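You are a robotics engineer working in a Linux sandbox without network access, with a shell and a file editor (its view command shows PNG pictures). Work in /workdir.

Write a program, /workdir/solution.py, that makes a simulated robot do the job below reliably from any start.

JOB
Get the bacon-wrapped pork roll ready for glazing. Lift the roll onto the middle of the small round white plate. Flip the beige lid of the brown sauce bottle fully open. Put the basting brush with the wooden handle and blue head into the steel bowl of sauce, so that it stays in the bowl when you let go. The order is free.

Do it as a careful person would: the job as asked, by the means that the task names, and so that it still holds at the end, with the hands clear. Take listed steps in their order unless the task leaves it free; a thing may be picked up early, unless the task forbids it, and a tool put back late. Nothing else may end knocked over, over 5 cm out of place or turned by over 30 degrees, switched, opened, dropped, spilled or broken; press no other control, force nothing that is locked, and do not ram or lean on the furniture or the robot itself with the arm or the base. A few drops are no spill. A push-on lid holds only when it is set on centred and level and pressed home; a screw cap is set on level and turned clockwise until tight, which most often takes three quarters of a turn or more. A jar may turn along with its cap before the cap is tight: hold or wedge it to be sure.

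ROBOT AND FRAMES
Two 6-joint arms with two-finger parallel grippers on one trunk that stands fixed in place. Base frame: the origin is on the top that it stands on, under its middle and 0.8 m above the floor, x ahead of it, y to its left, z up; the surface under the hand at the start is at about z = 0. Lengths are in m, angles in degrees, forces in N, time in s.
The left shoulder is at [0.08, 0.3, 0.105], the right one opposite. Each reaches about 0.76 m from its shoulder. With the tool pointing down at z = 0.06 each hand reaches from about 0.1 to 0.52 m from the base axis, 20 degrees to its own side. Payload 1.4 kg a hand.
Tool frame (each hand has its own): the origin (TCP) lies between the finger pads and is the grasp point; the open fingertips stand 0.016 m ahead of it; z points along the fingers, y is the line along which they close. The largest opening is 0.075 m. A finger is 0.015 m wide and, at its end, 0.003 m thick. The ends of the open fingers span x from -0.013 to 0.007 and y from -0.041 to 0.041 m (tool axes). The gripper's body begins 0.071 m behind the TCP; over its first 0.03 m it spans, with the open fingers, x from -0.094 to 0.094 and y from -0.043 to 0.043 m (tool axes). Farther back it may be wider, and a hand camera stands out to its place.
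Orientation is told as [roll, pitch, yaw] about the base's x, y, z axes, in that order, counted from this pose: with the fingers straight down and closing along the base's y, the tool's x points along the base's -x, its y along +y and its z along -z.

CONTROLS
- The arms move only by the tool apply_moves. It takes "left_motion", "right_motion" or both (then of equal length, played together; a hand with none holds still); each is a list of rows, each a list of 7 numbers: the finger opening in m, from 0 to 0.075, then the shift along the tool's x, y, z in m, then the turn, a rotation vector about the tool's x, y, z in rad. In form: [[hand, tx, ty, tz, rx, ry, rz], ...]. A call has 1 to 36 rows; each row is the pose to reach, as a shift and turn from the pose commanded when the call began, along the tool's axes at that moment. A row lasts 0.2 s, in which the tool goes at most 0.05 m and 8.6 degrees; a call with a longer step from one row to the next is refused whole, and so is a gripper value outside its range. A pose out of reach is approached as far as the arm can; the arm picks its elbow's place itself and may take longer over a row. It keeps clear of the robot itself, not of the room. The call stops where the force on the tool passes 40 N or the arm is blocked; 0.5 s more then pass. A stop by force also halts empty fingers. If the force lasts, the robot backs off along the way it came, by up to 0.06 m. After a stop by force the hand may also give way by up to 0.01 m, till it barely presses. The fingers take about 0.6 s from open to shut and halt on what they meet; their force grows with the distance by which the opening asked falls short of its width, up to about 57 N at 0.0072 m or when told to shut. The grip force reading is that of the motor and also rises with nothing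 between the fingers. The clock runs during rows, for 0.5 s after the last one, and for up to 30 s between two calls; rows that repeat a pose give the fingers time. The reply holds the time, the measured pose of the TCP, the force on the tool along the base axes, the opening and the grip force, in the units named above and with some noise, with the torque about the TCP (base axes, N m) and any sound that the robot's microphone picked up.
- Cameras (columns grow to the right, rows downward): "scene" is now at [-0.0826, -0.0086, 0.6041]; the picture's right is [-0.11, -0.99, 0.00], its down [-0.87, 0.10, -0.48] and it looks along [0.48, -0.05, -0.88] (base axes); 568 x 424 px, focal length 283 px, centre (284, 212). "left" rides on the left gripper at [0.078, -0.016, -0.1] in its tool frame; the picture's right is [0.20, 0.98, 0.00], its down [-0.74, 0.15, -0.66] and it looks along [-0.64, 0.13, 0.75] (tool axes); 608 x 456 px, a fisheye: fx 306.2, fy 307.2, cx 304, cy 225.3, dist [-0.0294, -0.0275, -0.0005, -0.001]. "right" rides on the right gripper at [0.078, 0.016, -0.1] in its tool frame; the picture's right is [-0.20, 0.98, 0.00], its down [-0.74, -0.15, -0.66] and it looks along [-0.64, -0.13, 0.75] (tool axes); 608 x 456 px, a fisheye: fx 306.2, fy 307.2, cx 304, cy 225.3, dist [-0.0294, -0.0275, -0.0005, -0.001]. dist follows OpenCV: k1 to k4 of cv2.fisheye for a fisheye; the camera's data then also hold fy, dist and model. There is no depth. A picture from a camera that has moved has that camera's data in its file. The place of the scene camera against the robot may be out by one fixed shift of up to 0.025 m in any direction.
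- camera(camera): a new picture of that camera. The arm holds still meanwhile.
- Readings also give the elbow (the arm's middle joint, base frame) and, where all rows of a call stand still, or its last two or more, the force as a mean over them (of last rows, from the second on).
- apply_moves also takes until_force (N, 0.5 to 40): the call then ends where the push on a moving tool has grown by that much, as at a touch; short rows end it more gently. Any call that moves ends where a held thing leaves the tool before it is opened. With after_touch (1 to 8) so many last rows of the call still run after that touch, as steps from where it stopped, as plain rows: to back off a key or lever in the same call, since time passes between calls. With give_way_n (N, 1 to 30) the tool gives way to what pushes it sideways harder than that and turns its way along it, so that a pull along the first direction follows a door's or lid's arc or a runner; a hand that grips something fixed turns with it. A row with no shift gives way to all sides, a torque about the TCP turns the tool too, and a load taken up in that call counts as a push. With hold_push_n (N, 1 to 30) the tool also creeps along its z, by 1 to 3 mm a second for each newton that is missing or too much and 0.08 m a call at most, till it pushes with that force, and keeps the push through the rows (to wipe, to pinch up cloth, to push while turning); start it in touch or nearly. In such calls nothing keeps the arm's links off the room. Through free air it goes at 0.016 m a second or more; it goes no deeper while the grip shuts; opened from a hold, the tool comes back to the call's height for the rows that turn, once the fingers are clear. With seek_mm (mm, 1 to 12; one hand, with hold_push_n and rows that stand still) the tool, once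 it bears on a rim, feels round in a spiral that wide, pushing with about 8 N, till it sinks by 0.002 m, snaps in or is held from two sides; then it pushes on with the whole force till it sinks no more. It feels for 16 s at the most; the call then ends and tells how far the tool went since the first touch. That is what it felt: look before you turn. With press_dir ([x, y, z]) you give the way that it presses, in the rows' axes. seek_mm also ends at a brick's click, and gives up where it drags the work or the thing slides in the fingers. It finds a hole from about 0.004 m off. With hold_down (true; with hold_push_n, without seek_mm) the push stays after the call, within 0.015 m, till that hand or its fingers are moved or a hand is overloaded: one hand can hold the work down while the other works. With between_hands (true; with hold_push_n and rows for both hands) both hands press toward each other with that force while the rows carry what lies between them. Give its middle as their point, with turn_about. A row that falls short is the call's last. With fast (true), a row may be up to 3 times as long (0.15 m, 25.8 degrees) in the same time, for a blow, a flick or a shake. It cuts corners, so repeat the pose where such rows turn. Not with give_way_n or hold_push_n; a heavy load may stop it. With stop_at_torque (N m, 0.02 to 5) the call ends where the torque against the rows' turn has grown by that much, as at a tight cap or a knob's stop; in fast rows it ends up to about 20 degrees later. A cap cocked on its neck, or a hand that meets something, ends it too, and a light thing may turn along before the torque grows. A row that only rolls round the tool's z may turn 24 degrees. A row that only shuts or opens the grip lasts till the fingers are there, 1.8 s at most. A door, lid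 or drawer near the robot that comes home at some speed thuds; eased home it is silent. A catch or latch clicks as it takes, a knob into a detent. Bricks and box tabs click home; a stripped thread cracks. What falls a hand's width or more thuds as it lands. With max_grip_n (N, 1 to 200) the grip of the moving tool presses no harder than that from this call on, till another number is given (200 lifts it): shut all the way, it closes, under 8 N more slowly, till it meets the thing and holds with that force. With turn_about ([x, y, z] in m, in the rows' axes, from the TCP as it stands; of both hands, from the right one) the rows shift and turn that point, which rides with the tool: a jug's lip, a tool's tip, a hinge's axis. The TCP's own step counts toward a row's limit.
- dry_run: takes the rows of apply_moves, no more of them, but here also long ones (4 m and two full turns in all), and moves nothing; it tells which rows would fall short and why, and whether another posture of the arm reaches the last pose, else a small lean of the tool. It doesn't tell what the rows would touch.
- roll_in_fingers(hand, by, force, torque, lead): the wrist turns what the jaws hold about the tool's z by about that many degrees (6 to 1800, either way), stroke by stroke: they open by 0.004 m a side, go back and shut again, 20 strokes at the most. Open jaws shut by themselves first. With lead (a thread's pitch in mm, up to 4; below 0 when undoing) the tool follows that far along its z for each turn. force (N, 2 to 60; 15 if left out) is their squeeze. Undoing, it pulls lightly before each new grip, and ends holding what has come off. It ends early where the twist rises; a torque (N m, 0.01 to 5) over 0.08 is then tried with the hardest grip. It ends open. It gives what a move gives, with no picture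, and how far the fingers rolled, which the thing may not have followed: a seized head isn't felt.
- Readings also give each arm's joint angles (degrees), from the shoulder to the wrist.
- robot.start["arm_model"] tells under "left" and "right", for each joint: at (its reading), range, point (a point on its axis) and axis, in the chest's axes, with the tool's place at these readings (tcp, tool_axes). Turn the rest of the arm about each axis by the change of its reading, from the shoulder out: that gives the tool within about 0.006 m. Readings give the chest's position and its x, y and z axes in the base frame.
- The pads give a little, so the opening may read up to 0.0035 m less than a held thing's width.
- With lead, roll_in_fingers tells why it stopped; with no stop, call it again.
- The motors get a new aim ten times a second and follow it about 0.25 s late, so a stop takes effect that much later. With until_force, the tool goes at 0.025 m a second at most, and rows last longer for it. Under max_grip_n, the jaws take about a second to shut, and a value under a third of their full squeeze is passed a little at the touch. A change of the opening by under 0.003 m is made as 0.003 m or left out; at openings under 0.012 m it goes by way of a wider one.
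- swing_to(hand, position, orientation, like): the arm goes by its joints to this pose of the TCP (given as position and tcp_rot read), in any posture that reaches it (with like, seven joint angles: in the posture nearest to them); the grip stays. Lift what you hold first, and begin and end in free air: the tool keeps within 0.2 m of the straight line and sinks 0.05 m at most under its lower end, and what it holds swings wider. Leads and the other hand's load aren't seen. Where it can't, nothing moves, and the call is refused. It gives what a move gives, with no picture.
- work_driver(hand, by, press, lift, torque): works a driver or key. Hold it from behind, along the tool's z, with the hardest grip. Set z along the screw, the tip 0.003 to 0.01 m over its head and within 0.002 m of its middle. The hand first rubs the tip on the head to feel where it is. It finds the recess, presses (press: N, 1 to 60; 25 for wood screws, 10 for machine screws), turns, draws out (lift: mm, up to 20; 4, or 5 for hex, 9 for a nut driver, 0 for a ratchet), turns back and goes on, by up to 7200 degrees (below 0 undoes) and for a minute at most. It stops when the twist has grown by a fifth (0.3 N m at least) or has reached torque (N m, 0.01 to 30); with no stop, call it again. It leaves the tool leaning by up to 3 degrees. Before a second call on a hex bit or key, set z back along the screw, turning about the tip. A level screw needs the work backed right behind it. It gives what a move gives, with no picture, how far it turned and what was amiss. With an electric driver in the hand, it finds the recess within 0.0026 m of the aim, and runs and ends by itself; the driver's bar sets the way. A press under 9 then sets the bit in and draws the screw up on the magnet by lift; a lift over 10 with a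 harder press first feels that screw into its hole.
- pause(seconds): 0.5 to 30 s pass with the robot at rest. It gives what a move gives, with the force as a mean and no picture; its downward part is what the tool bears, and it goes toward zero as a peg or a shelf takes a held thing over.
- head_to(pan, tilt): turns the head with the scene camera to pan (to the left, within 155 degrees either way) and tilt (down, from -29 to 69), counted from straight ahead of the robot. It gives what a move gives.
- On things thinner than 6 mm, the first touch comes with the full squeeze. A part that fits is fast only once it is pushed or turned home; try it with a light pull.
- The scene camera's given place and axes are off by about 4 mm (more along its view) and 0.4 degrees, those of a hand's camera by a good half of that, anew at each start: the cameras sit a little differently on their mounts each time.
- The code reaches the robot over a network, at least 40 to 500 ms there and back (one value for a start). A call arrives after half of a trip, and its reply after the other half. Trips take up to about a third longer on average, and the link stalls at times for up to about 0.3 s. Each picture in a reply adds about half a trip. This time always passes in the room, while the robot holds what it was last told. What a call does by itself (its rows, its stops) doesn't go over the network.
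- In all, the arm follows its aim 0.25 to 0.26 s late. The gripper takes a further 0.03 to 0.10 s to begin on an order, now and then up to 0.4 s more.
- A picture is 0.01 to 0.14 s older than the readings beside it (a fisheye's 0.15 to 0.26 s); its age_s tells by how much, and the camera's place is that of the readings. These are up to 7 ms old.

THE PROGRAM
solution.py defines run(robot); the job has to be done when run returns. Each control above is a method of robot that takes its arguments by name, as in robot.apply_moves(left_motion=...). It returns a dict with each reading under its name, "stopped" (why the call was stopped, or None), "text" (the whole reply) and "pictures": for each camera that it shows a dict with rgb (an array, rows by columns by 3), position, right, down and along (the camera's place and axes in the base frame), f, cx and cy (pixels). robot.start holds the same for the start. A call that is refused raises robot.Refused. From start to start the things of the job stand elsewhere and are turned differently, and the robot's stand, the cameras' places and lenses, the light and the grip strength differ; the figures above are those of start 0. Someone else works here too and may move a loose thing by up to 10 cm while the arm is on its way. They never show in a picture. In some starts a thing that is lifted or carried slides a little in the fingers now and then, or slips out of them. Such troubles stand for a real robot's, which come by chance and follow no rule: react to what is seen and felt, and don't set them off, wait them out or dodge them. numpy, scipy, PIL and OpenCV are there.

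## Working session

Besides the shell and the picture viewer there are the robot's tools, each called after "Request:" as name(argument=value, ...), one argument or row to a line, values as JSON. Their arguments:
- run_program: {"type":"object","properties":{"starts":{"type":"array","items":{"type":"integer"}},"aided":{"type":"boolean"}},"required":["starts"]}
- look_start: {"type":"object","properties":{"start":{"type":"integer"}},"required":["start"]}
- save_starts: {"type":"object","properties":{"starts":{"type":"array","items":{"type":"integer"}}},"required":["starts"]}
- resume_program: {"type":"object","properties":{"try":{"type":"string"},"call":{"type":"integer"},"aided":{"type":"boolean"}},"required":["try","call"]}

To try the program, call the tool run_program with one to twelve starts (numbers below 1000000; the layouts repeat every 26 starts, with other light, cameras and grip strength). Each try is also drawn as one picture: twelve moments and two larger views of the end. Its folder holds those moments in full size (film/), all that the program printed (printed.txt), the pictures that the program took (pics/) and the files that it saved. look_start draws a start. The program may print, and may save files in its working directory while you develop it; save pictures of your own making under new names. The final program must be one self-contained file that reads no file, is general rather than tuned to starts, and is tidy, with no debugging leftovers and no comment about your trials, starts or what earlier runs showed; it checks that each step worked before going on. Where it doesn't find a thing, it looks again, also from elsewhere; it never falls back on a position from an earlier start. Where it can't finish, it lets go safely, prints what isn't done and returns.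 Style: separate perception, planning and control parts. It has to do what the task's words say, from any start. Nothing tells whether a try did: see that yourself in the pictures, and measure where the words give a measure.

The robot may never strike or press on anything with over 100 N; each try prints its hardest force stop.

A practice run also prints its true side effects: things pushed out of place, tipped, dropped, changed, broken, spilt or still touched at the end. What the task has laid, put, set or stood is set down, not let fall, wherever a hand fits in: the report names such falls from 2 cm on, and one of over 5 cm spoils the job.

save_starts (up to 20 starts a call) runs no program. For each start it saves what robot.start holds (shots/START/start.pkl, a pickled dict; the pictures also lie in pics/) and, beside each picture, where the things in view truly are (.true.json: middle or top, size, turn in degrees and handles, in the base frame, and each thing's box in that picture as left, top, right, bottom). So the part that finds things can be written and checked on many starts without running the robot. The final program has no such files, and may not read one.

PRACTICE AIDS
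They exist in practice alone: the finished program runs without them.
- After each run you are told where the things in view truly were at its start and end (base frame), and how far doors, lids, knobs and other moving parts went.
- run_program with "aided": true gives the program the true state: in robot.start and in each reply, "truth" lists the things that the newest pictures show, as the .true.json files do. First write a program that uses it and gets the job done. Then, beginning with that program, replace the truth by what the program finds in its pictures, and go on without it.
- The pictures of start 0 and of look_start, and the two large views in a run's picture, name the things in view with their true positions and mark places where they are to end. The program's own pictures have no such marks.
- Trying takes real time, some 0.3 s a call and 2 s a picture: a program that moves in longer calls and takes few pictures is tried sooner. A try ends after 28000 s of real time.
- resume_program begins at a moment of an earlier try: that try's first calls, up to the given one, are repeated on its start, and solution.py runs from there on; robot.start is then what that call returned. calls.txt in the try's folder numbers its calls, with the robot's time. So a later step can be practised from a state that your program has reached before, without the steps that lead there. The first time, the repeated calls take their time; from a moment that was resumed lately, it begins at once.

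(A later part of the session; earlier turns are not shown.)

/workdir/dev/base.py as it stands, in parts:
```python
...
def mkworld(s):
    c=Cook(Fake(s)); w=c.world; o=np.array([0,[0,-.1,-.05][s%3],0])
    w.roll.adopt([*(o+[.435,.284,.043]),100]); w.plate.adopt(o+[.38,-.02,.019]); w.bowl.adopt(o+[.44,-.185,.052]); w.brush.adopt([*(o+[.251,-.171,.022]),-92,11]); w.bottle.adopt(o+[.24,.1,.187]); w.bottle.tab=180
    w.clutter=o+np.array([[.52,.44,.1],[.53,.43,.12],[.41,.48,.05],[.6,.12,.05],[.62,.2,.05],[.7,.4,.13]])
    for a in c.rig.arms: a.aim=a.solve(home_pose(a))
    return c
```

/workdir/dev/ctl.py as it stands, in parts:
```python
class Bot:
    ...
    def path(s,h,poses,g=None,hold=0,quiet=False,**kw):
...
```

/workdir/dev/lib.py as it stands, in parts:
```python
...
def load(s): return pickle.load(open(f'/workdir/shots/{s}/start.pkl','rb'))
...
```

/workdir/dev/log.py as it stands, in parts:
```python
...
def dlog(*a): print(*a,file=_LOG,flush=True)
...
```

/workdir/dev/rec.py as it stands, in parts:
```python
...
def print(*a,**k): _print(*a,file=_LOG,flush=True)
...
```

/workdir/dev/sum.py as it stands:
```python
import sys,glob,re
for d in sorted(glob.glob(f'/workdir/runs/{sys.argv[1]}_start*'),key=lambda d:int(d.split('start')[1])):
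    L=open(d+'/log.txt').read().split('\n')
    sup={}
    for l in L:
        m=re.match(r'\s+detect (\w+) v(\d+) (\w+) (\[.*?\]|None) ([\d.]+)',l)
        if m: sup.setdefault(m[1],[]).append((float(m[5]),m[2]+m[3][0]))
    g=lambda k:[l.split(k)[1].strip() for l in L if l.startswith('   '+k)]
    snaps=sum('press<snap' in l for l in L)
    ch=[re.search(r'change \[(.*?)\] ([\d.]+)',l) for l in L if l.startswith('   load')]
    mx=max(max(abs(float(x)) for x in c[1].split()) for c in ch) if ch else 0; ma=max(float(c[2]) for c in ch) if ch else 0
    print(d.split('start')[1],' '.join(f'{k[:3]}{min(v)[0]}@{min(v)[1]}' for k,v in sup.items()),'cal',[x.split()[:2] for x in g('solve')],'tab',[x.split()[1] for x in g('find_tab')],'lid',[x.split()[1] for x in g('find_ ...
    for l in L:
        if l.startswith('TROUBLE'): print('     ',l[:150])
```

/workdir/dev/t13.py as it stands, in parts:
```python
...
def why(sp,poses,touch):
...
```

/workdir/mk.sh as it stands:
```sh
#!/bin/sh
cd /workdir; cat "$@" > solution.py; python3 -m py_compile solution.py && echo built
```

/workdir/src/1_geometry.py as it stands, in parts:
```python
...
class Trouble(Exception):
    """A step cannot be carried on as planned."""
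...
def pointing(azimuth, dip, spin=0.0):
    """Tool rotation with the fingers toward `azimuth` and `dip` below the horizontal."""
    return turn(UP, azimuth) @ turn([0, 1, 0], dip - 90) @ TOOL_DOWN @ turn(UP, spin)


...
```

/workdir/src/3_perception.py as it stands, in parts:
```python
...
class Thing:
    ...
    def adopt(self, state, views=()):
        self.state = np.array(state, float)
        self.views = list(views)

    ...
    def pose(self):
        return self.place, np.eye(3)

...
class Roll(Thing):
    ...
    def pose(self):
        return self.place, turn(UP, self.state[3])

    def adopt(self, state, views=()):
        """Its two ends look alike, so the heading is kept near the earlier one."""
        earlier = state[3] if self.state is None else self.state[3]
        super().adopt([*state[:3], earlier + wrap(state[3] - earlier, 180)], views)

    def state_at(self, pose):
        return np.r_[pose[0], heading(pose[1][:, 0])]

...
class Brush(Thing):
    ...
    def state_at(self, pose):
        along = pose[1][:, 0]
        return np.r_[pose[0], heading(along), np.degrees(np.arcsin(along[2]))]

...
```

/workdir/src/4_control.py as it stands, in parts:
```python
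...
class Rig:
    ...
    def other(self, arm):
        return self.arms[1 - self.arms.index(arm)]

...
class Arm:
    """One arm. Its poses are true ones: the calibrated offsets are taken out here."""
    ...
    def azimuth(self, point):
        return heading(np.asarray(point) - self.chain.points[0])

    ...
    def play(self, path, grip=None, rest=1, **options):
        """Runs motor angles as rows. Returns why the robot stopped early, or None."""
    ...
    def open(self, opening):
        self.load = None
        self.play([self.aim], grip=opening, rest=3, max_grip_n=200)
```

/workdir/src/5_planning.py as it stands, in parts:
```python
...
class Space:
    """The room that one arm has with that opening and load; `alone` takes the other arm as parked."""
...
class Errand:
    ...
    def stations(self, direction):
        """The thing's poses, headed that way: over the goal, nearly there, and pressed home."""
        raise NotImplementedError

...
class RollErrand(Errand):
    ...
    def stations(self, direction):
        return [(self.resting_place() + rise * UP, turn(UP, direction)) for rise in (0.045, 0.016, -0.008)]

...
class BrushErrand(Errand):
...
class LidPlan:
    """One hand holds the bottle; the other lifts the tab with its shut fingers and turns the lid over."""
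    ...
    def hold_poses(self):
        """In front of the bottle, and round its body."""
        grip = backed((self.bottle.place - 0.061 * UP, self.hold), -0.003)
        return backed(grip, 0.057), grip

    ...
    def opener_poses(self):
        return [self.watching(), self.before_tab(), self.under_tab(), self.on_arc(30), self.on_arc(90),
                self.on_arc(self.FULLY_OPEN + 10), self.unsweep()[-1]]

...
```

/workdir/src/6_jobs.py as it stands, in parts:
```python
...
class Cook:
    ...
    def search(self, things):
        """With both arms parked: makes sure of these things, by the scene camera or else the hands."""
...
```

Request:
run_program(
  starts=[17,22,20,5],
  aided=true,
)

```text
start 17: the program ran to its end; ended at 230 s after 122 calls; force stops 0; side effects: none; picture: runs/020_start17/film.png
truly, at the start (base frame, m): bacon-wrapped pork roll middle [0.438, 0.234, 0.043]; side plate top [0.38, -0.07, 0.006], turned -90.0 degrees; sauce flip lid middle [0.239, 0.05, 0.191], turned to -0.0 degrees (shut 0.0, open 150.0); pastry brush middle [0.251, -0.221, 0.022], turned -92.0 degrees; steel sauce bowl middle [0.44, -0.235, 0.026], turned -90.0 degrees; clear zip bag middle [0.466, 0.237, 0.02], its own corners [[0.355, 0.385, 0.02], [0.329, 0.113, 0.02], [0.578, 0.089, 0.02], [0.604, 0.361, 0.02]], 100% lying open; slab of sliced bacon middle [0.354, 0.424, 0.026]; shaker flap middle [0.539, 0.392, 0.167], turned to 62.0 degrees (shut 0.0, open 130.0); black sifter cap middle [0.542, 0.398, 0.145], turned -90.0 degrees; ham slice middle [0.487, -0.387, 0.003], its own corners [[0.437, -0.337, 0.003], [0.437, -0.437, 0.003], [0.537, -0.437, 0.003], [0.537, -0.337, 0.003]], 100% lying open; barbecue rub shaker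 middle [0.542, 0.398, 0.086], turned -90.0 degrees; pounded pork cutlet middle [0.376, -0.436, 0.007]; bacon wrapper middle [0.346, 0.448, 0.018], its own corners [[0.187, 0.49, 0.023], [0.229, 0.318, 0.0], [0.525, 0.415, 0.02], [0.382, 0.546, 0.07]], 99% lying open; white prep tray middle [0.485, -0.44, 0.008], turned -90.0 degrees; tongs middle [0.268, -0.436, 0.015], turned -90.0 degrees; bamboo cutting board middle [0.59, 0.237, 0.01], turned -92.0 degrees
truly, at the end (base frame, m): bacon-wrapped pork roll middle [0.379, -0.074, 0.029]; side plate top [0.38, -0.07, 0.006], turned -90.0 degrees; sauce flip lid middle [0.281, 0.048, 0.195], turned to 150.0 degrees (shut 0.0, open 150.0); pastry brush middle [0.44, -0.182, 0.057], turned -92.0 degrees; steel sauce bowl middle [0.44, -0.235, 0.026], turned -90.0 degrees; slab of sliced bacon middle [0.354, 0.424, 0.026]; tongs middle [0.268, -0.436, 0.015], turned -90.0 degrees; bacon wrapper middle [0.346, 0.448, 0.018], its own corners [[0.187, 0.49, 0.023], [0.229, 0.318, 0.0], [0.525, 0.415, 0.02], [0.382, 0.546, 0.07]], 99% lying open; shaker flap middle [0.539, 0.392, 0.167], turned to 62.0 degrees (shut 0.0, open 130.0); black sifter cap middle [0.542, 0.398, 0.145], turned -90.0 degrees; pounded pork cutlet middle [0.376, -0.436, 0.007]; clear zip bag middle [0.466, 0.237, 0.02], its own corners [[0.356, 0.386, 0.02], [0.327, 0.113, 0.02], [0.576, 0.088, 0.02], [0.604, 0.36, 0.02]], 100% lying open; barbecue sauce bottle middle [0.24, 0.049, 0.093], turned -90.0 degrees; barbecue rub shaker middle [0.542, 0.398, 0.086], turned -90.0 degrees; ham slice middle [0.487, -0.387, 0.003], its own corners [[0.437, -0.337, 0.003], [0.437, -0.437, 0.003], [0.537, -0.437, 0.003], [0.537, -0.337, 0.003]], 100% lying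 open; white prep tray middle [0.485, -0.44, 0.008], turned -90.0 degrees
truly, parts that move: sauce flip lid turns from 0 (shut) to 150 (open) degrees: -0 at the start, -0 to 150 on the way, 150 at the end; shaker flap turns from 0 (shut) to 130 (open) degrees: 62 at the start, 62 to 62 on the way, 62 at the end
All three steps are done.

start 22: the program ran to its end; ended at 219 s after 121 calls; force stops 0; side effects: none; picture: runs/020_start22/film.png
truly, at the start (base frame, m): bacon-wrapped pork roll middle [0.438, 0.184, 0.043]; side plate top [0.38, -0.12, 0.006], turned -90.0 degrees; sauce flip lid middle [0.239, 0.0, 0.191], turned to -0.0 degrees (shut 0.0, open 150.0); pastry brush middle [0.251, -0.271, 0.022], turned -92.0 degrees; steel sauce bowl middle [0.44, -0.285, 0.026], turned -90.0 degrees; slab of sliced bacon middle [0.354, 0.374, 0.026]; black sifter cap middle [0.542, 0.348, 0.145], turned -90.0 degrees; bacon wrapper middle [0.346, 0.398, 0.018], its own corners [[0.187, 0.44, 0.023], [0.229, 0.268, 0.0], [0.525, 0.365, 0.02], [0.382, 0.496, 0.07]], 99% lying open; barbecue rub shaker middle [0.542, 0.348, 0.086], turned -90.0 degrees; clear zip bag middle [0.466, 0.187, 0.02], its own corners [[0.355, 0.335, 0.02], [0.329, 0.063, 0.02], [0.578, 0.039, 0.02], [0.604, 0.311, 0.02]], 100% lying open; ham slice middle [0.487, -0.437, 0.003], its own corners [[0.437, -0.387, 0.003], [0.437, -0.487, 0.003], [0.537, -0.487, 0.003], [0.537, -0.387, 0.003]], 100% lying open; side plate middle [0.38, -0.12, 0.01], turned -90.0 degrees; pounded pork cutlet middle [0.376, -0.486, 0.007]; white prep tray middle [0.485, -0.49, 0.008], turned -90.0 degrees; tongs middle [0.268, -0.486, 0.015], turned -90.0 degrees; bamboo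 cutting board middle [0.59, 0.187, 0.01], turned -92.0 degrees
truly, at the end (base frame, m): bacon-wrapped pork roll middle [0.381, -0.122, 0.029]; side plate top [0.38, -0.12, 0.006], turned -90.0 degrees; sauce flip lid middle [0.282, 0.0, 0.195], turned to 150.0 degrees (shut 0.0, open 150.0); pastry brush middle [0.45, -0.232, 0.058], turned -100.0 degrees; steel sauce bowl middle [0.44, -0.285, 0.026], turned -90.0 degrees; slab of sliced bacon middle [0.354, 0.374, 0.026]; bacon wrapper middle [0.346, 0.398, 0.018], its own corners [[0.187, 0.44, 0.023], [0.229, 0.268, 0.0], [0.525, 0.365, 0.02], [0.382, 0.496, 0.07]], 99% lying open; tongs middle [0.268, -0.486, 0.015], turned -90.0 degrees; shaker flap middle [0.539, 0.342, 0.167], turned to 62.0 degrees (shut 0.0, open 130.0); black sifter cap middle [0.542, 0.348, 0.145], turned -90.0 degrees; pounded pork cutlet middle [0.376, -0.486, 0.007]; barbecue rub shaker middle [0.542, 0.348, 0.086], turned -90.0 degrees; clear zip bag middle [0.464, 0.186, 0.02], its own corners [[0.355, 0.336, 0.02], [0.326, 0.063, 0.02], [0.574, 0.037, 0.02], [0.603, 0.309, 0.02]], 100% lying open; side plate middle [0.38, -0.12, 0.01], turned -90.0 degrees; barbecue sauce bottle middle [0.24, -0.001, 0.093], turned -90.0 degrees; ham slice middle [0.487, -0.437, 0.003], its own corners [[0.437, -0.387, 0.003], [0.437, -0.487, 0.003], [0.537, -0.487, 0.003], [0.537, -0.387, 0.003]], 100% lying open
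truly, parts that move: sauce flip lid turns from 0 (shut) to 150 (open) degrees: -0 at the start, -0 to 150 on the way, 150 at the end; shaker flap turns from 0 (shut) to 130 (open) degrees: 62 at the start, 62 to 62 on the way, 62 at the end
All three steps are done.

start 20: the program ran to its end; ended at 241 s after 119 calls; force stops 0; side effects: none; picture: runs/020_start20/film.png
truly, at the start (base frame, m): bacon-wrapped pork roll middle [0.438, 0.234, 0.043]; side plate top [0.38, -0.07, 0.006], turned -90.0 degrees; sauce flip lid middle [0.239, 0.05, 0.191], turned to -0.0 degrees (shut 0.0, open 150.0); pastry brush middle [0.251, -0.221, 0.022], turned -92.0 degrees; steel sauce bowl middle [0.44, -0.235, 0.026], turned -90.0 degrees; clear zip bag middle [0.466, 0.237, 0.02], its own corners [[0.355, 0.385, 0.02], [0.329, 0.113, 0.02], [0.578, 0.089, 0.02], [0.604, 0.361, 0.02]], 100% lying open; slab of sliced bacon middle [0.354, 0.424, 0.026]; black sifter cap middle [0.542, 0.398, 0.145], turned -90.0 degrees; ham slice middle [0.487, -0.387, 0.003], its own corners [[0.437, -0.337, 0.003], [0.437, -0.437, 0.003], [0.537, -0.437, 0.003], [0.537, -0.337, 0.003]], 100% lying open; barbecue rub shaker middle [0.542, 0.398, 0.086], turned -90.0 degrees; pounded pork cutlet middle [0.376, -0.436, 0.007]; bacon wrapper middle [0.346, 0.448, 0.018], its own corners [[0.187, 0.49, 0.023], [0.229, 0.318, 0.0], [0.525, 0.415, 0.02], [0.382, 0.546, 0.07]], 99% lying open; white prep tray middle [0.485, -0.44, 0.008], turned -90.0 degrees; tongs middle [0.268, -0.436, 0.015], turned -90.0 degrees; bamboo cutting board middle [0.59, 0.237, 0.01], turned -92.0 degrees; Swiss cheese slice middle [0.487, -0.495, 0.003], its own corners [[0.442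, -0.45, 0.003], [0.442, -0.54, 0.003], [0.532, -0.54, 0.003], [0.532, -0.45, 0.003]], 100% lying open
truly, at the end (base frame, m): bacon-wrapped pork roll middle [0.379, -0.075, 0.029]; side plate top [0.38, -0.07, 0.006], turned -90.0 degrees; sauce flip lid middle [0.282, 0.05, 0.195], turned to 150.0 degrees (shut 0.0, open 150.0); pastry brush middle [0.441, -0.181, 0.057], turned -91.0 degrees; steel sauce bowl middle [0.44, -0.235, 0.026], turned -90.0 degrees; slab of sliced bacon middle [0.354, 0.424, 0.026]; tongs middle [0.268, -0.436, 0.015], turned -90.0 degrees; bacon wrapper middle [0.346, 0.448, 0.018], its own corners [[0.187, 0.49, 0.023], [0.229, 0.318, 0.0], [0.525, 0.415, 0.02], [0.382, 0.546, 0.07]], 99% lying open; shaker flap middle [0.539, 0.392, 0.167], turned to 62.0 degrees (shut 0.0, open 130.0); pounded pork cutlet middle [0.376, -0.436, 0.007]; black sifter cap middle [0.542, 0.398, 0.145], turned -90.0 degrees; barbecue sauce bottle middle [0.24, 0.051, 0.093], turned -91.0 degrees; clear zip bag middle [0.466, 0.237, 0.02], its own corners [[0.355, 0.386, 0.02], [0.327, 0.113, 0.02], [0.576, 0.088, 0.02], [0.604, 0.36, 0.02]], 100% lying open; barbecue rub shaker middle [0.542, 0.398, 0.086], turned -90.0 degrees; ham slice middle [0.487, -0.387, 0.003], its own corners [[0.437, -0.337, 0.003], [0.437, -0.437, 0.003], [0.537, -0.437, 0.003], [0.537, -0.337, 0.003]], 100% lying open; white prep tray middle [0.485, -0.44, 0.008], turned -90.0 degrees
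truly, parts that move: sauce flip lid turns from 0 (shut) to 150 (open) degrees: -0 at the start, -0 to 150 on the way, 150 at the end; shaker flap turns from 0 (shut) to 130 (open) degrees: 62 at the start, 62 to 62 on the way, 62 at the end
All three steps are done.

start 5: the program ran to its end; ended at 233 s after 122 calls; force stops 0; side effects: none; picture: runs/020_start5/film.png
truly, at the start (base frame, m): bacon-wrapped pork roll middle [0.438, 0.234, 0.043]; side plate top [0.38, -0.07, 0.006], turned -90.0 degrees; sauce flip lid middle [0.239, 0.05, 0.191], turned to -0.0 degrees (shut 0.0, open 150.0); pastry brush middle [0.251, -0.221, 0.022], turned -92.0 degrees; steel sauce bowl middle [0.44, -0.235, 0.026], turned -90.0 degrees; clear zip bag middle [0.466, 0.237, 0.02], its own corners [[0.355, 0.385, 0.02], [0.329, 0.113, 0.02], [0.578, 0.089, 0.02], [0.604, 0.361, 0.02]], 100% lying open; slab of sliced bacon middle [0.354, 0.424, 0.026]; shaker flap middle [0.539, 0.392, 0.167], turned to 62.0 degrees (shut 0.0, open 130.0); black sifter cap middle [0.542, 0.398, 0.145], turned -90.0 degrees; ham slice middle [0.487, -0.387, 0.003], its own corners [[0.437, -0.337, 0.003], [0.437, -0.437, 0.003], [0.537, -0.437, 0.003], [0.537, -0.337, 0.003]], 100% lying open; barbecue rub shaker middle [0.542, 0.398, 0.086], turned -90.0 degrees; pounded pork cutlet middle [0.376, -0.436, 0.007]; bacon wrapper middle [0.346, 0.448, 0.018], its own corners [[0.187, 0.49, 0.023], [0.229, 0.318, 0.0], [0.525, 0.415, 0.02], [0.382, 0.546, 0.07]], 99% lying open; white prep tray middle [0.485, -0.44, 0.008], turned -90.0 degrees; tongs middle [0.268, -0.436, 0.015], turned -90.0 degrees; bamboo cutting board middle [0.59, 0.237, 0.01], turned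 -92.0 degrees
truly, at the end (base frame, m): bacon-wrapped pork roll middle [0.379, -0.072, 0.029]; side plate top [0.38, -0.07, 0.006], turned -90.0 degrees; sauce flip lid middle [0.281, 0.051, 0.195], turned to 150.0 degrees (shut 0.0, open 150.0); pastry brush middle [0.467, -0.188, 0.057], turned -120.0 degrees; steel sauce bowl middle [0.44, -0.235, 0.026], turned -90.0 degrees; slab of sliced bacon middle [0.354, 0.424, 0.026]; tongs middle [0.268, -0.436, 0.015], turned -90.0 degrees; bacon wrapper middle [0.346, 0.448, 0.018], its own corners [[0.187, 0.49, 0.023], [0.229, 0.318, 0.0], [0.525, 0.415, 0.02], [0.382, 0.546, 0.07]], 99% lying open; shaker flap middle [0.539, 0.392, 0.167], turned to 62.0 degrees (shut 0.0, open 130.0); pounded pork cutlet middle [0.376, -0.436, 0.007]; black sifter cap middle [0.542, 0.398, 0.145], turned -90.0 degrees; barbecue sauce bottle middle [0.239, 0.051, 0.093], turned -89.0 degrees; clear zip bag middle [0.465, 0.237, 0.02], its own corners [[0.355, 0.386, 0.02], [0.327, 0.113, 0.02], [0.576, 0.088, 0.02], [0.603, 0.36, 0.02]], 100% lying open; barbecue rub shaker middle [0.542, 0.398, 0.086], turned -90.0 degrees; ham slice middle [0.487, -0.387, 0.003], its own corners [[0.437, -0.337, 0.003], [0.437, -0.437, 0.003], [0.537, -0.437, 0.003], [0.537, -0.337, 0.003]], 100% lying open; white prep tray middle [0.485, -0.44, 0.008], turned -90.0 degrees
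truly, parts that move: sauce flip lid turns from 0 (shut) to 150 (open) degrees: -0 at the start, -0 to 150 on the way, 150 at the end; shaker flap turns from 0 (shut) to 130 (open) degrees: 62 at the start, 62 to 62 on the way, 62 at the end
All three steps are done.
```

```bash
cd /workdir && python3 dev/sum.py 020; for s in 17 20; do grep -n "TROUBLE\|plan_\|load v\|observe brush" runs/020_start$s/log.txt | cut -c1-200; done
```

```text
5 pla0.76@7l bow0.56@7l rol0.81@7l bru0.54@35s bot0.7@38r cal [['0.36', '48']] tab ['178.0'] lid ['2.0', '38.0', '148.0', '148.0'] snap 4 hold ['left -74 -0.22 70 14'] slide 4.5 6.2 ver ['0.0044', '0.0589']
17 pla0.72@7l bow0.57@7l rol0.71@14r bru0.57@46s bot0.7@38r cal [['0.51', '56']] tab ['179.0'] lid ['0.0', '32.0', '152.0', '152.0'] snap 3 hold ['right 82 -0.09 -70 14'] slide 4.5 2.8 ver ['0.0032', '0.0548']
20 pla0.81@7l bow0.51@7l rol0.67@14r bru0.1@46s bot0.74@38r cal [['0.49', '63']] tab ['178.0'] lid ['0.0', '36.0', '154.0', '154.0'] snap 4 hold ['right 81 -0.09 -70 14'] slide 3.1 2.1 ver ['0.002', '0.0552']
22 pla0.76@7l bow0.39@7l rol0.67@14r bru0.36@46s bot0.67@38r cal [['0.38', '71']] tab ['177.0'] lid ['0.0', '36.0', '150.0', '148.0'] snap 3 hold ['left -88 -0.09 70 14'] slide 1.7 3.1 ver ['0.0025', '0.0565']
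22:   plan_grasp left (180, 65, 0) 0.075
30:   load v20 [ 0.  -0.   0.5] change [0. 0. 0.] 0.0 [ 0.4254  0.2427  0.0735 99.7614] T [0.434, 0.234, 0.067]   
31:   plan_drop 100
33:   load v22 [ 0.  -0.   0.5] change [0. 0. 0.] 0.0 [ 0.4027 -0.0691  0.0723 99.7776] T [0.408, -0.076, 0.064]   
37:   load v23 [ 0.  -0.   0.5] change [0. 0. 0.] 0.0 [ 0.3739 -0.0669  0.0494 99.7921] T [0.379, -0.074, 0.041]   
54:   observe brush True [  0.261   -0.2175   0.0243 264.6445  13.9119]
55:   plan_grasp right (180, 80, 0, 0.033) 0.045
58:   observe brush True [  0.2606  -0.2149   0.0242 269.3466  10.3804]
64:   load v29 [32.8 -1.2  3.3] change [-0.5 -1.2  4.5] 1.5 [  0.2597  -0.2153   0.0633 -89.0776  10.016 ] T [0.249, -0.221, 0.065] -90.0 9 
65:   plan_drop 270
67:   load v31 [32.4 -0.5  0.9] change [-0.4  0.8 -2.4] 2.6 [  0.4648  -0.2398   0.0876 -89.5662 -10.4961] T [0.454, -0.247, 0.088] -91.0 9 
71:   load v32 [32.7 -0.9  2.7] change [ 0.3 -0.4  1.8] 2.8 [  0.4499  -0.1707   0.0592 -91.0918 -25.7503] T [0.439, -0.178, 0.061] -91.0 26 
78:   observe brush True [  0.4503  -0.1747   0.0555 -91.4449 -20.3021]
83:   observe brush True [  0.4503  -0.1742   0.0559 268.8509 -22.3741]
22:   plan_grasp left (180, 65, 0) 0.075
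30:   load v20 [ 0.4 -0.   1. ] change [0. 0. 0.] 0.0 [ 0.4401  0.2341  0.0697 98.9616] T [0.435, 0.234, 0.066]   
31:   plan_drop 100
33:   load v22 [ 0.4 -0.   1. ] change [0. 0. 0.] 0.0 [ 0.4064 -0.0724  0.0703 99.4621] T [0.403, -0.072, 0.066]   
37:   load v23 [ 0.4 -0.   1. ] change [0. 0. 0.] 0.0 [ 0.3811 -0.0734  0.0473 99.7519] T [0.377, -0.072, 0.042]   
53:   observe brush True [  0.2634  -0.219    0.0198 267.017   11.3566]
54:   plan_grasp right (180, 80, 0, 0.033) 0.045
57:   observe brush True [  0.2626  -0.2181   0.0205 268.5902  10.1885]
63:   load v29 [32.9 -0.4  1.8] change [-0.3 -0.4  3.1] 0.7 [  0.2643  -0.2173   0.062  -90.7707   9.5314] T [0.252, -0.22, 0.066] -91.0 9 
64:   plan_drop 270
66:   load v31 [32.6  0.1 -0. ] change [-0.3  0.5 -1.8] 2.0 [  0.4681  -0.2416   0.0853 -89.5892 -10.087 ] T [0.455, -0.245, 0.089] -90.0 8 
70:   load v32 [32.8 -0.1  1.4] change [ 0.2 -0.2  1.4] 2.1 [  0.451   -0.1743   0.0562 -90.8391 -26.7229] T [0.439, -0.179, 0.06] -91.0 27 
76:   observe brush True [  0.4535  -0.178    0.0529 -90.8895 -21.6027]
81:   observe brush True [  0.4534  -0.178    0.0537 269.285  -23.6194]
```

```bash
cd /workdir && python3 - <<'EOF'
import glob,re,numpy as np
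rows=[]
for d in sorted(glob.glob('runs/01[6-9]_*')+glob.glob('runs/02*')):
    try: L=open(d+'/log.txt').read().split('\n')
    except: continue
    v=[i for i,l in enumerate(L) if l.startswith('   verify')]
    for i in v:
        if 'observe brush' in L[i-1]:
            st=[float(x) for x in re.search(r'\[(.*?)\]',L[i-1])[1].split()]
            T=L[i-2].split(' T ')[1]
            rows.append((st[4],st[2]+.103*np.sin(np.radians(st[4])),float(L[i-2].split(']')[1].split()[0]),float(T.split()[-1])))
print(np.array(rows).round(3).T)
EOF
cat > /tmp/t.py <<'EOF'
__name__='x'
exec(open('/workdir/dev/t13.py').read())
from collections import Counter
for s,d,a in [(0,[-.066,.031],23),(0,[-.066,.008],-31),(2,[-.048,.038],-29),(1,[-.094,-.013],-23)]:
    c=mkworld(s); w=c.world; w.roll.adopt([*(w.plate.place+[0,0,.011]),100]); e=BrushErrand(w); w.brush.adopt(w.brush.state_at(e.stations(270)[2])); b=w.bottle; b.state[:2]+=d; b.tab+=a; print(s,b.place,b.tab)
    for holder in c.rig.arms:
        opener=c.rig.other(holder); H=Space(w,holder,.075,alone=True); O=Space(w,opener,0,alone=True)
        print('  hold',holder.hand,[ (sw,why(H,LidPlan(b,holder,pointing(holder.azimuth(b.place)+sw,13),opener,0,0).hold_poses(),(b,))) for sw in range(-80,81,20)])
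        print('  open',opener.hand,[ (sl,why(O,LidPlan(b,holder,None,opener,sl,14).opener_poses(),(b,))) for sl in (-115,-100,-80,-58,-45,45,58,80,100,115)])
EOF
python3 /tmp/t.py
```

```text
[[-2.2970e+01 -2.3305e+01 -2.3832e+01 -2.4285e+01 -2.3362e+01 -2.3522e+01
  -2.2837e+01 -2.5096e+01 -2.5048e+01 -2.2969e+01 -2.4837e+01 -2.3422e+01
  -2.3711e+01 -2.2951e+01 -2.0184e+01 -2.3560e+01 -2.3078e+01 -2.2514e+01
  -2.3116e+01 -2.3705e+01 -2.4024e+01 -2.2590e+01 -2.3437e+01 -2.2460e+01
  -2.2374e+01 -2.3619e+01 -2.3839e+01 -2.3372e+01]
 [ 1.5000e-02  1.7000e-02  1.1000e-02  1.6000e-02  1.6000e-02  1.6000e-02
   1.6000e-02  1.1000e-02  1.6000e-02  1.8000e-02  1.7000e-02  1.4000e-02
   1.4000e-02  1.5000e-02  2.3000e-02  1.5000e-02  1.7000e-02  1.6000e-02
   2.0000e-02  1.5000e-02  1.0000e-02  1.5000e-02  1.4000e-02  1.8000e-02
   1.7000e-02  1.2000e-02  1.4000e-02  1.1000e-02]
 [ 7.6000e-01  7.1000e-01  7.0000e-01  7.2000e-01  7.0000e-01  7.5000e-01
   7.2000e-01  7.6000e-01  7.1000e-01  7.1000e-01  7.5000e-01  7.6000e-01
   6.9000e-01  7.5000e-01  7.3000e-01  7.2000e-01  7.5000e-01  7.1000e-01
   7.5000e-01  7.5000e-01  7.1000e-01  7.3000e-01  7.1000e-01  7.5000e-01
   7.5000e-01  7.2000e-01  7.2000e-01  7.7000e-01]
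 [ 2.4000e+01  2.5000e+01  2.5000e+01  2.5000e+01  2.5000e+01  2.5000e+01
   2.4000e+01  2.5000e+01  1.5600e+02  2.4000e+01  2.5000e+01  2.5000e+01
   2.5000e+01  2.4000e+01  2.1000e+01  2.5000e+01  2.4000e+01  2.3000e+01
   2.5000e+01  2.5000e+01  2.5000e+01  2.4000e+01  2.5000e+01  2.4000e+01
   2.4000e+01  2.5000e+01  2.5000e+01  2.5000e+01]]
0 [0.174 0.131 0.187] 203
  hold left [(-80, '0:j5'), (-60, '0:j5'), (-40, '0:j5'), (-20, '0:j3'), (0, '0:reach'), (20, '0:j3'), (40, '0:j5'), (60, '0:j5'), (80, '0:j5')]
  open right [(-115, '0:reach'), (-100, '0:reach'), (-80, '0:reach'), (-58, '0:reach'), (-45, '0:reach'), (45, '0:trunk-40'), (58, '0:trunk-12'), (80, '0:reach'), (100, '0:reach'), (115, '0:j5')]
  hold right [(-80, '0:reach'), (-60, '0:trunk-15'), (-40, '0:trunk-85'), (-20, '0:trunk-6'), (0, 'ok'), (20, 'ok'), (40, 'ok'), (60, 'ok'), (80, '0:reach')]
  open left [(-115, '0:j3'), (-100, '0:j1'), (-80, '0:j3'), (-58, '0:j3'), (-45, '0:j3'), (45, '0:reach'), (58, '0:reach'), (80, '0:j3'), (100, '0:reach'), (115, '0:reach')]
0 [0.174 0.108 0.187] 149
  hold left [(-80, '0:j5'), (-60, '0:j5'), (-40, '0:j5'), (-20, '0:self-13'), (0, '0:j1'), (20, 'ok'), (40, '0:j5'), (60, '0:j5'), (80, '0:j5')]
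  open right [(-115, '0:reach'), (-100, '0:reach'), (-80, '0:reach'), (-58, '0:reach'), (-45, '0:reach'), (45, '0:j3'), (58, '0:trunk-47'), (80, '0:trunk-78'), (100, '0:trunk-32'), (115, '0:trunk4')]
  hold right [(-80, '0:j3'), (-60, '0:trunk-34'), (-40, '0:trunk-69'), (-20, '0:trunk2'), (0, 'ok'), (20, 'ok'), (40, 'ok'), (60, 'ok'), (80, '0:j3')]
  open left [(-115, '0:j3'), (-100, '0:j3'), (-80, '0:j3'), (-58, '0:reach'), (-45, '0:j1'), (45, '0:reach'), (58, '0:reach'), (80, '0:reach'), (100, '0:reach'), (115, '0:reach')]
2 [0.192 0.088 0.187] 151
  hold left [(-80, '0:j5'), (-60, '0:j5'), (-40, 'ok'), (-20, '0:self5'), (0, '0:j1'), (20, 'ok'), (40, 'ok'), (60, '0:j5'), (80, '0:j5')]
  open right [(-115, '0:reach'), (-100, '0:reach'), (-80, '0:reach'), (-58, '0:reach'), (-45, '0:reach'), (45, '0:j3'), (58, '0:trunk-49'), (80, '0:trunk-51'), (100, '0:trunk-10'), (115, 'ok')]
  hold right [(-80, '0:j3'), (-60, '0:trunk-45'), (-40, '0:trunk-55'), (-20, 'ok'), (0, 'ok'), (20, 'ok'), (40, 'ok'), (60, 'ok'), (80, '0:j3')]
  open left [(-115, '0:j3'), (-100, '0:j3'), (-80, '0:j3'), (-58, '0:reach'), (-45, '0:j1'), (45, '0:reach'), (58, '0:reach'), (80, '0:reach'), (100, '0:reach'), (115, '0:reach')]
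1 [ 0.146 -0.013  0.187] 157
  hold left [(-80, '0:j5'), (-60, '0:j5'), (-40, 'ok'), (-20, 'ok'), (0, 'ok'), (20, '0:trunk2'), (40, '0:trunk-29'), (60, '0:j5'), (80, '0:j5')]
  open right [(-115, '0:reach'), (-100, '0:reach'), (-80, '0:reach'), (-58, '0:reach'), (-45, '0:reach'), (45, '0:j3'), (58, '0:trunk-58'), (80, '0:trunk-14'), (100, '2:trunk-11'), (115, '0:reach')]
  hold right [(-80, '0:j5'), (-60, '0:j5'), (-40, '0:trunk-21'), (-20, 'ok'), (0, 'ok'), (20, 'ok'), (40, 'ok'), (60, '0:j5'), (80, '0:j5')]
  open left [(-115, '0:j3'), (-100, '0:j5'), (-80, '0:reach'), (-58, '2:trunk-11'), (-45, '1:trunk-15'), (45, '0:reach'), (58, '0:reach'), (80, '0:reach'), (100, '0:reach'), (115, '0:reach')]
```

```bash
cd /workdir && cat > dev/inject.py <<'EOF'


# ---- dev only: injected faults
_rng=np.random.default_rng()
_left={'brush':DROP_BRUSH,'roll':DROP_ROLL}
_run0=Arm.run
def _run(self,path,**o):
    if self.load is not None and sys._getframe(1).f_code.co_name=='go' and sys._getframe(2).f_code.co_name=='set_down' and _left[self.load.thing.name]>0:
        _left[self.load.thing.name]-=1
        k=max(1,int(round(len(path)*_rng.uniform(*DROP_AT)))); _run0(self,path[:k],**o)
        dlog('INJECT drop',self.load.thing.name,k,len(path),self.pose[0])
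        self.play([self.aim],grip=.075,rest=4); self.play([self.aim],grip=0,rest=5)
        raise Trouble('injected drop')
    return _run0(self,path,**o)
Arm.run=_run
EOF
printf '\nDROP_BRUSH,DROP_ROLL,DROP_AT=1,0,(0.35,1.0)\n' > /tmp/cfg.py; ./mk.sh src/[1-6]_*.py dev/log.py /tmp/cfg.py dev/inject.py
```

```text
built
```

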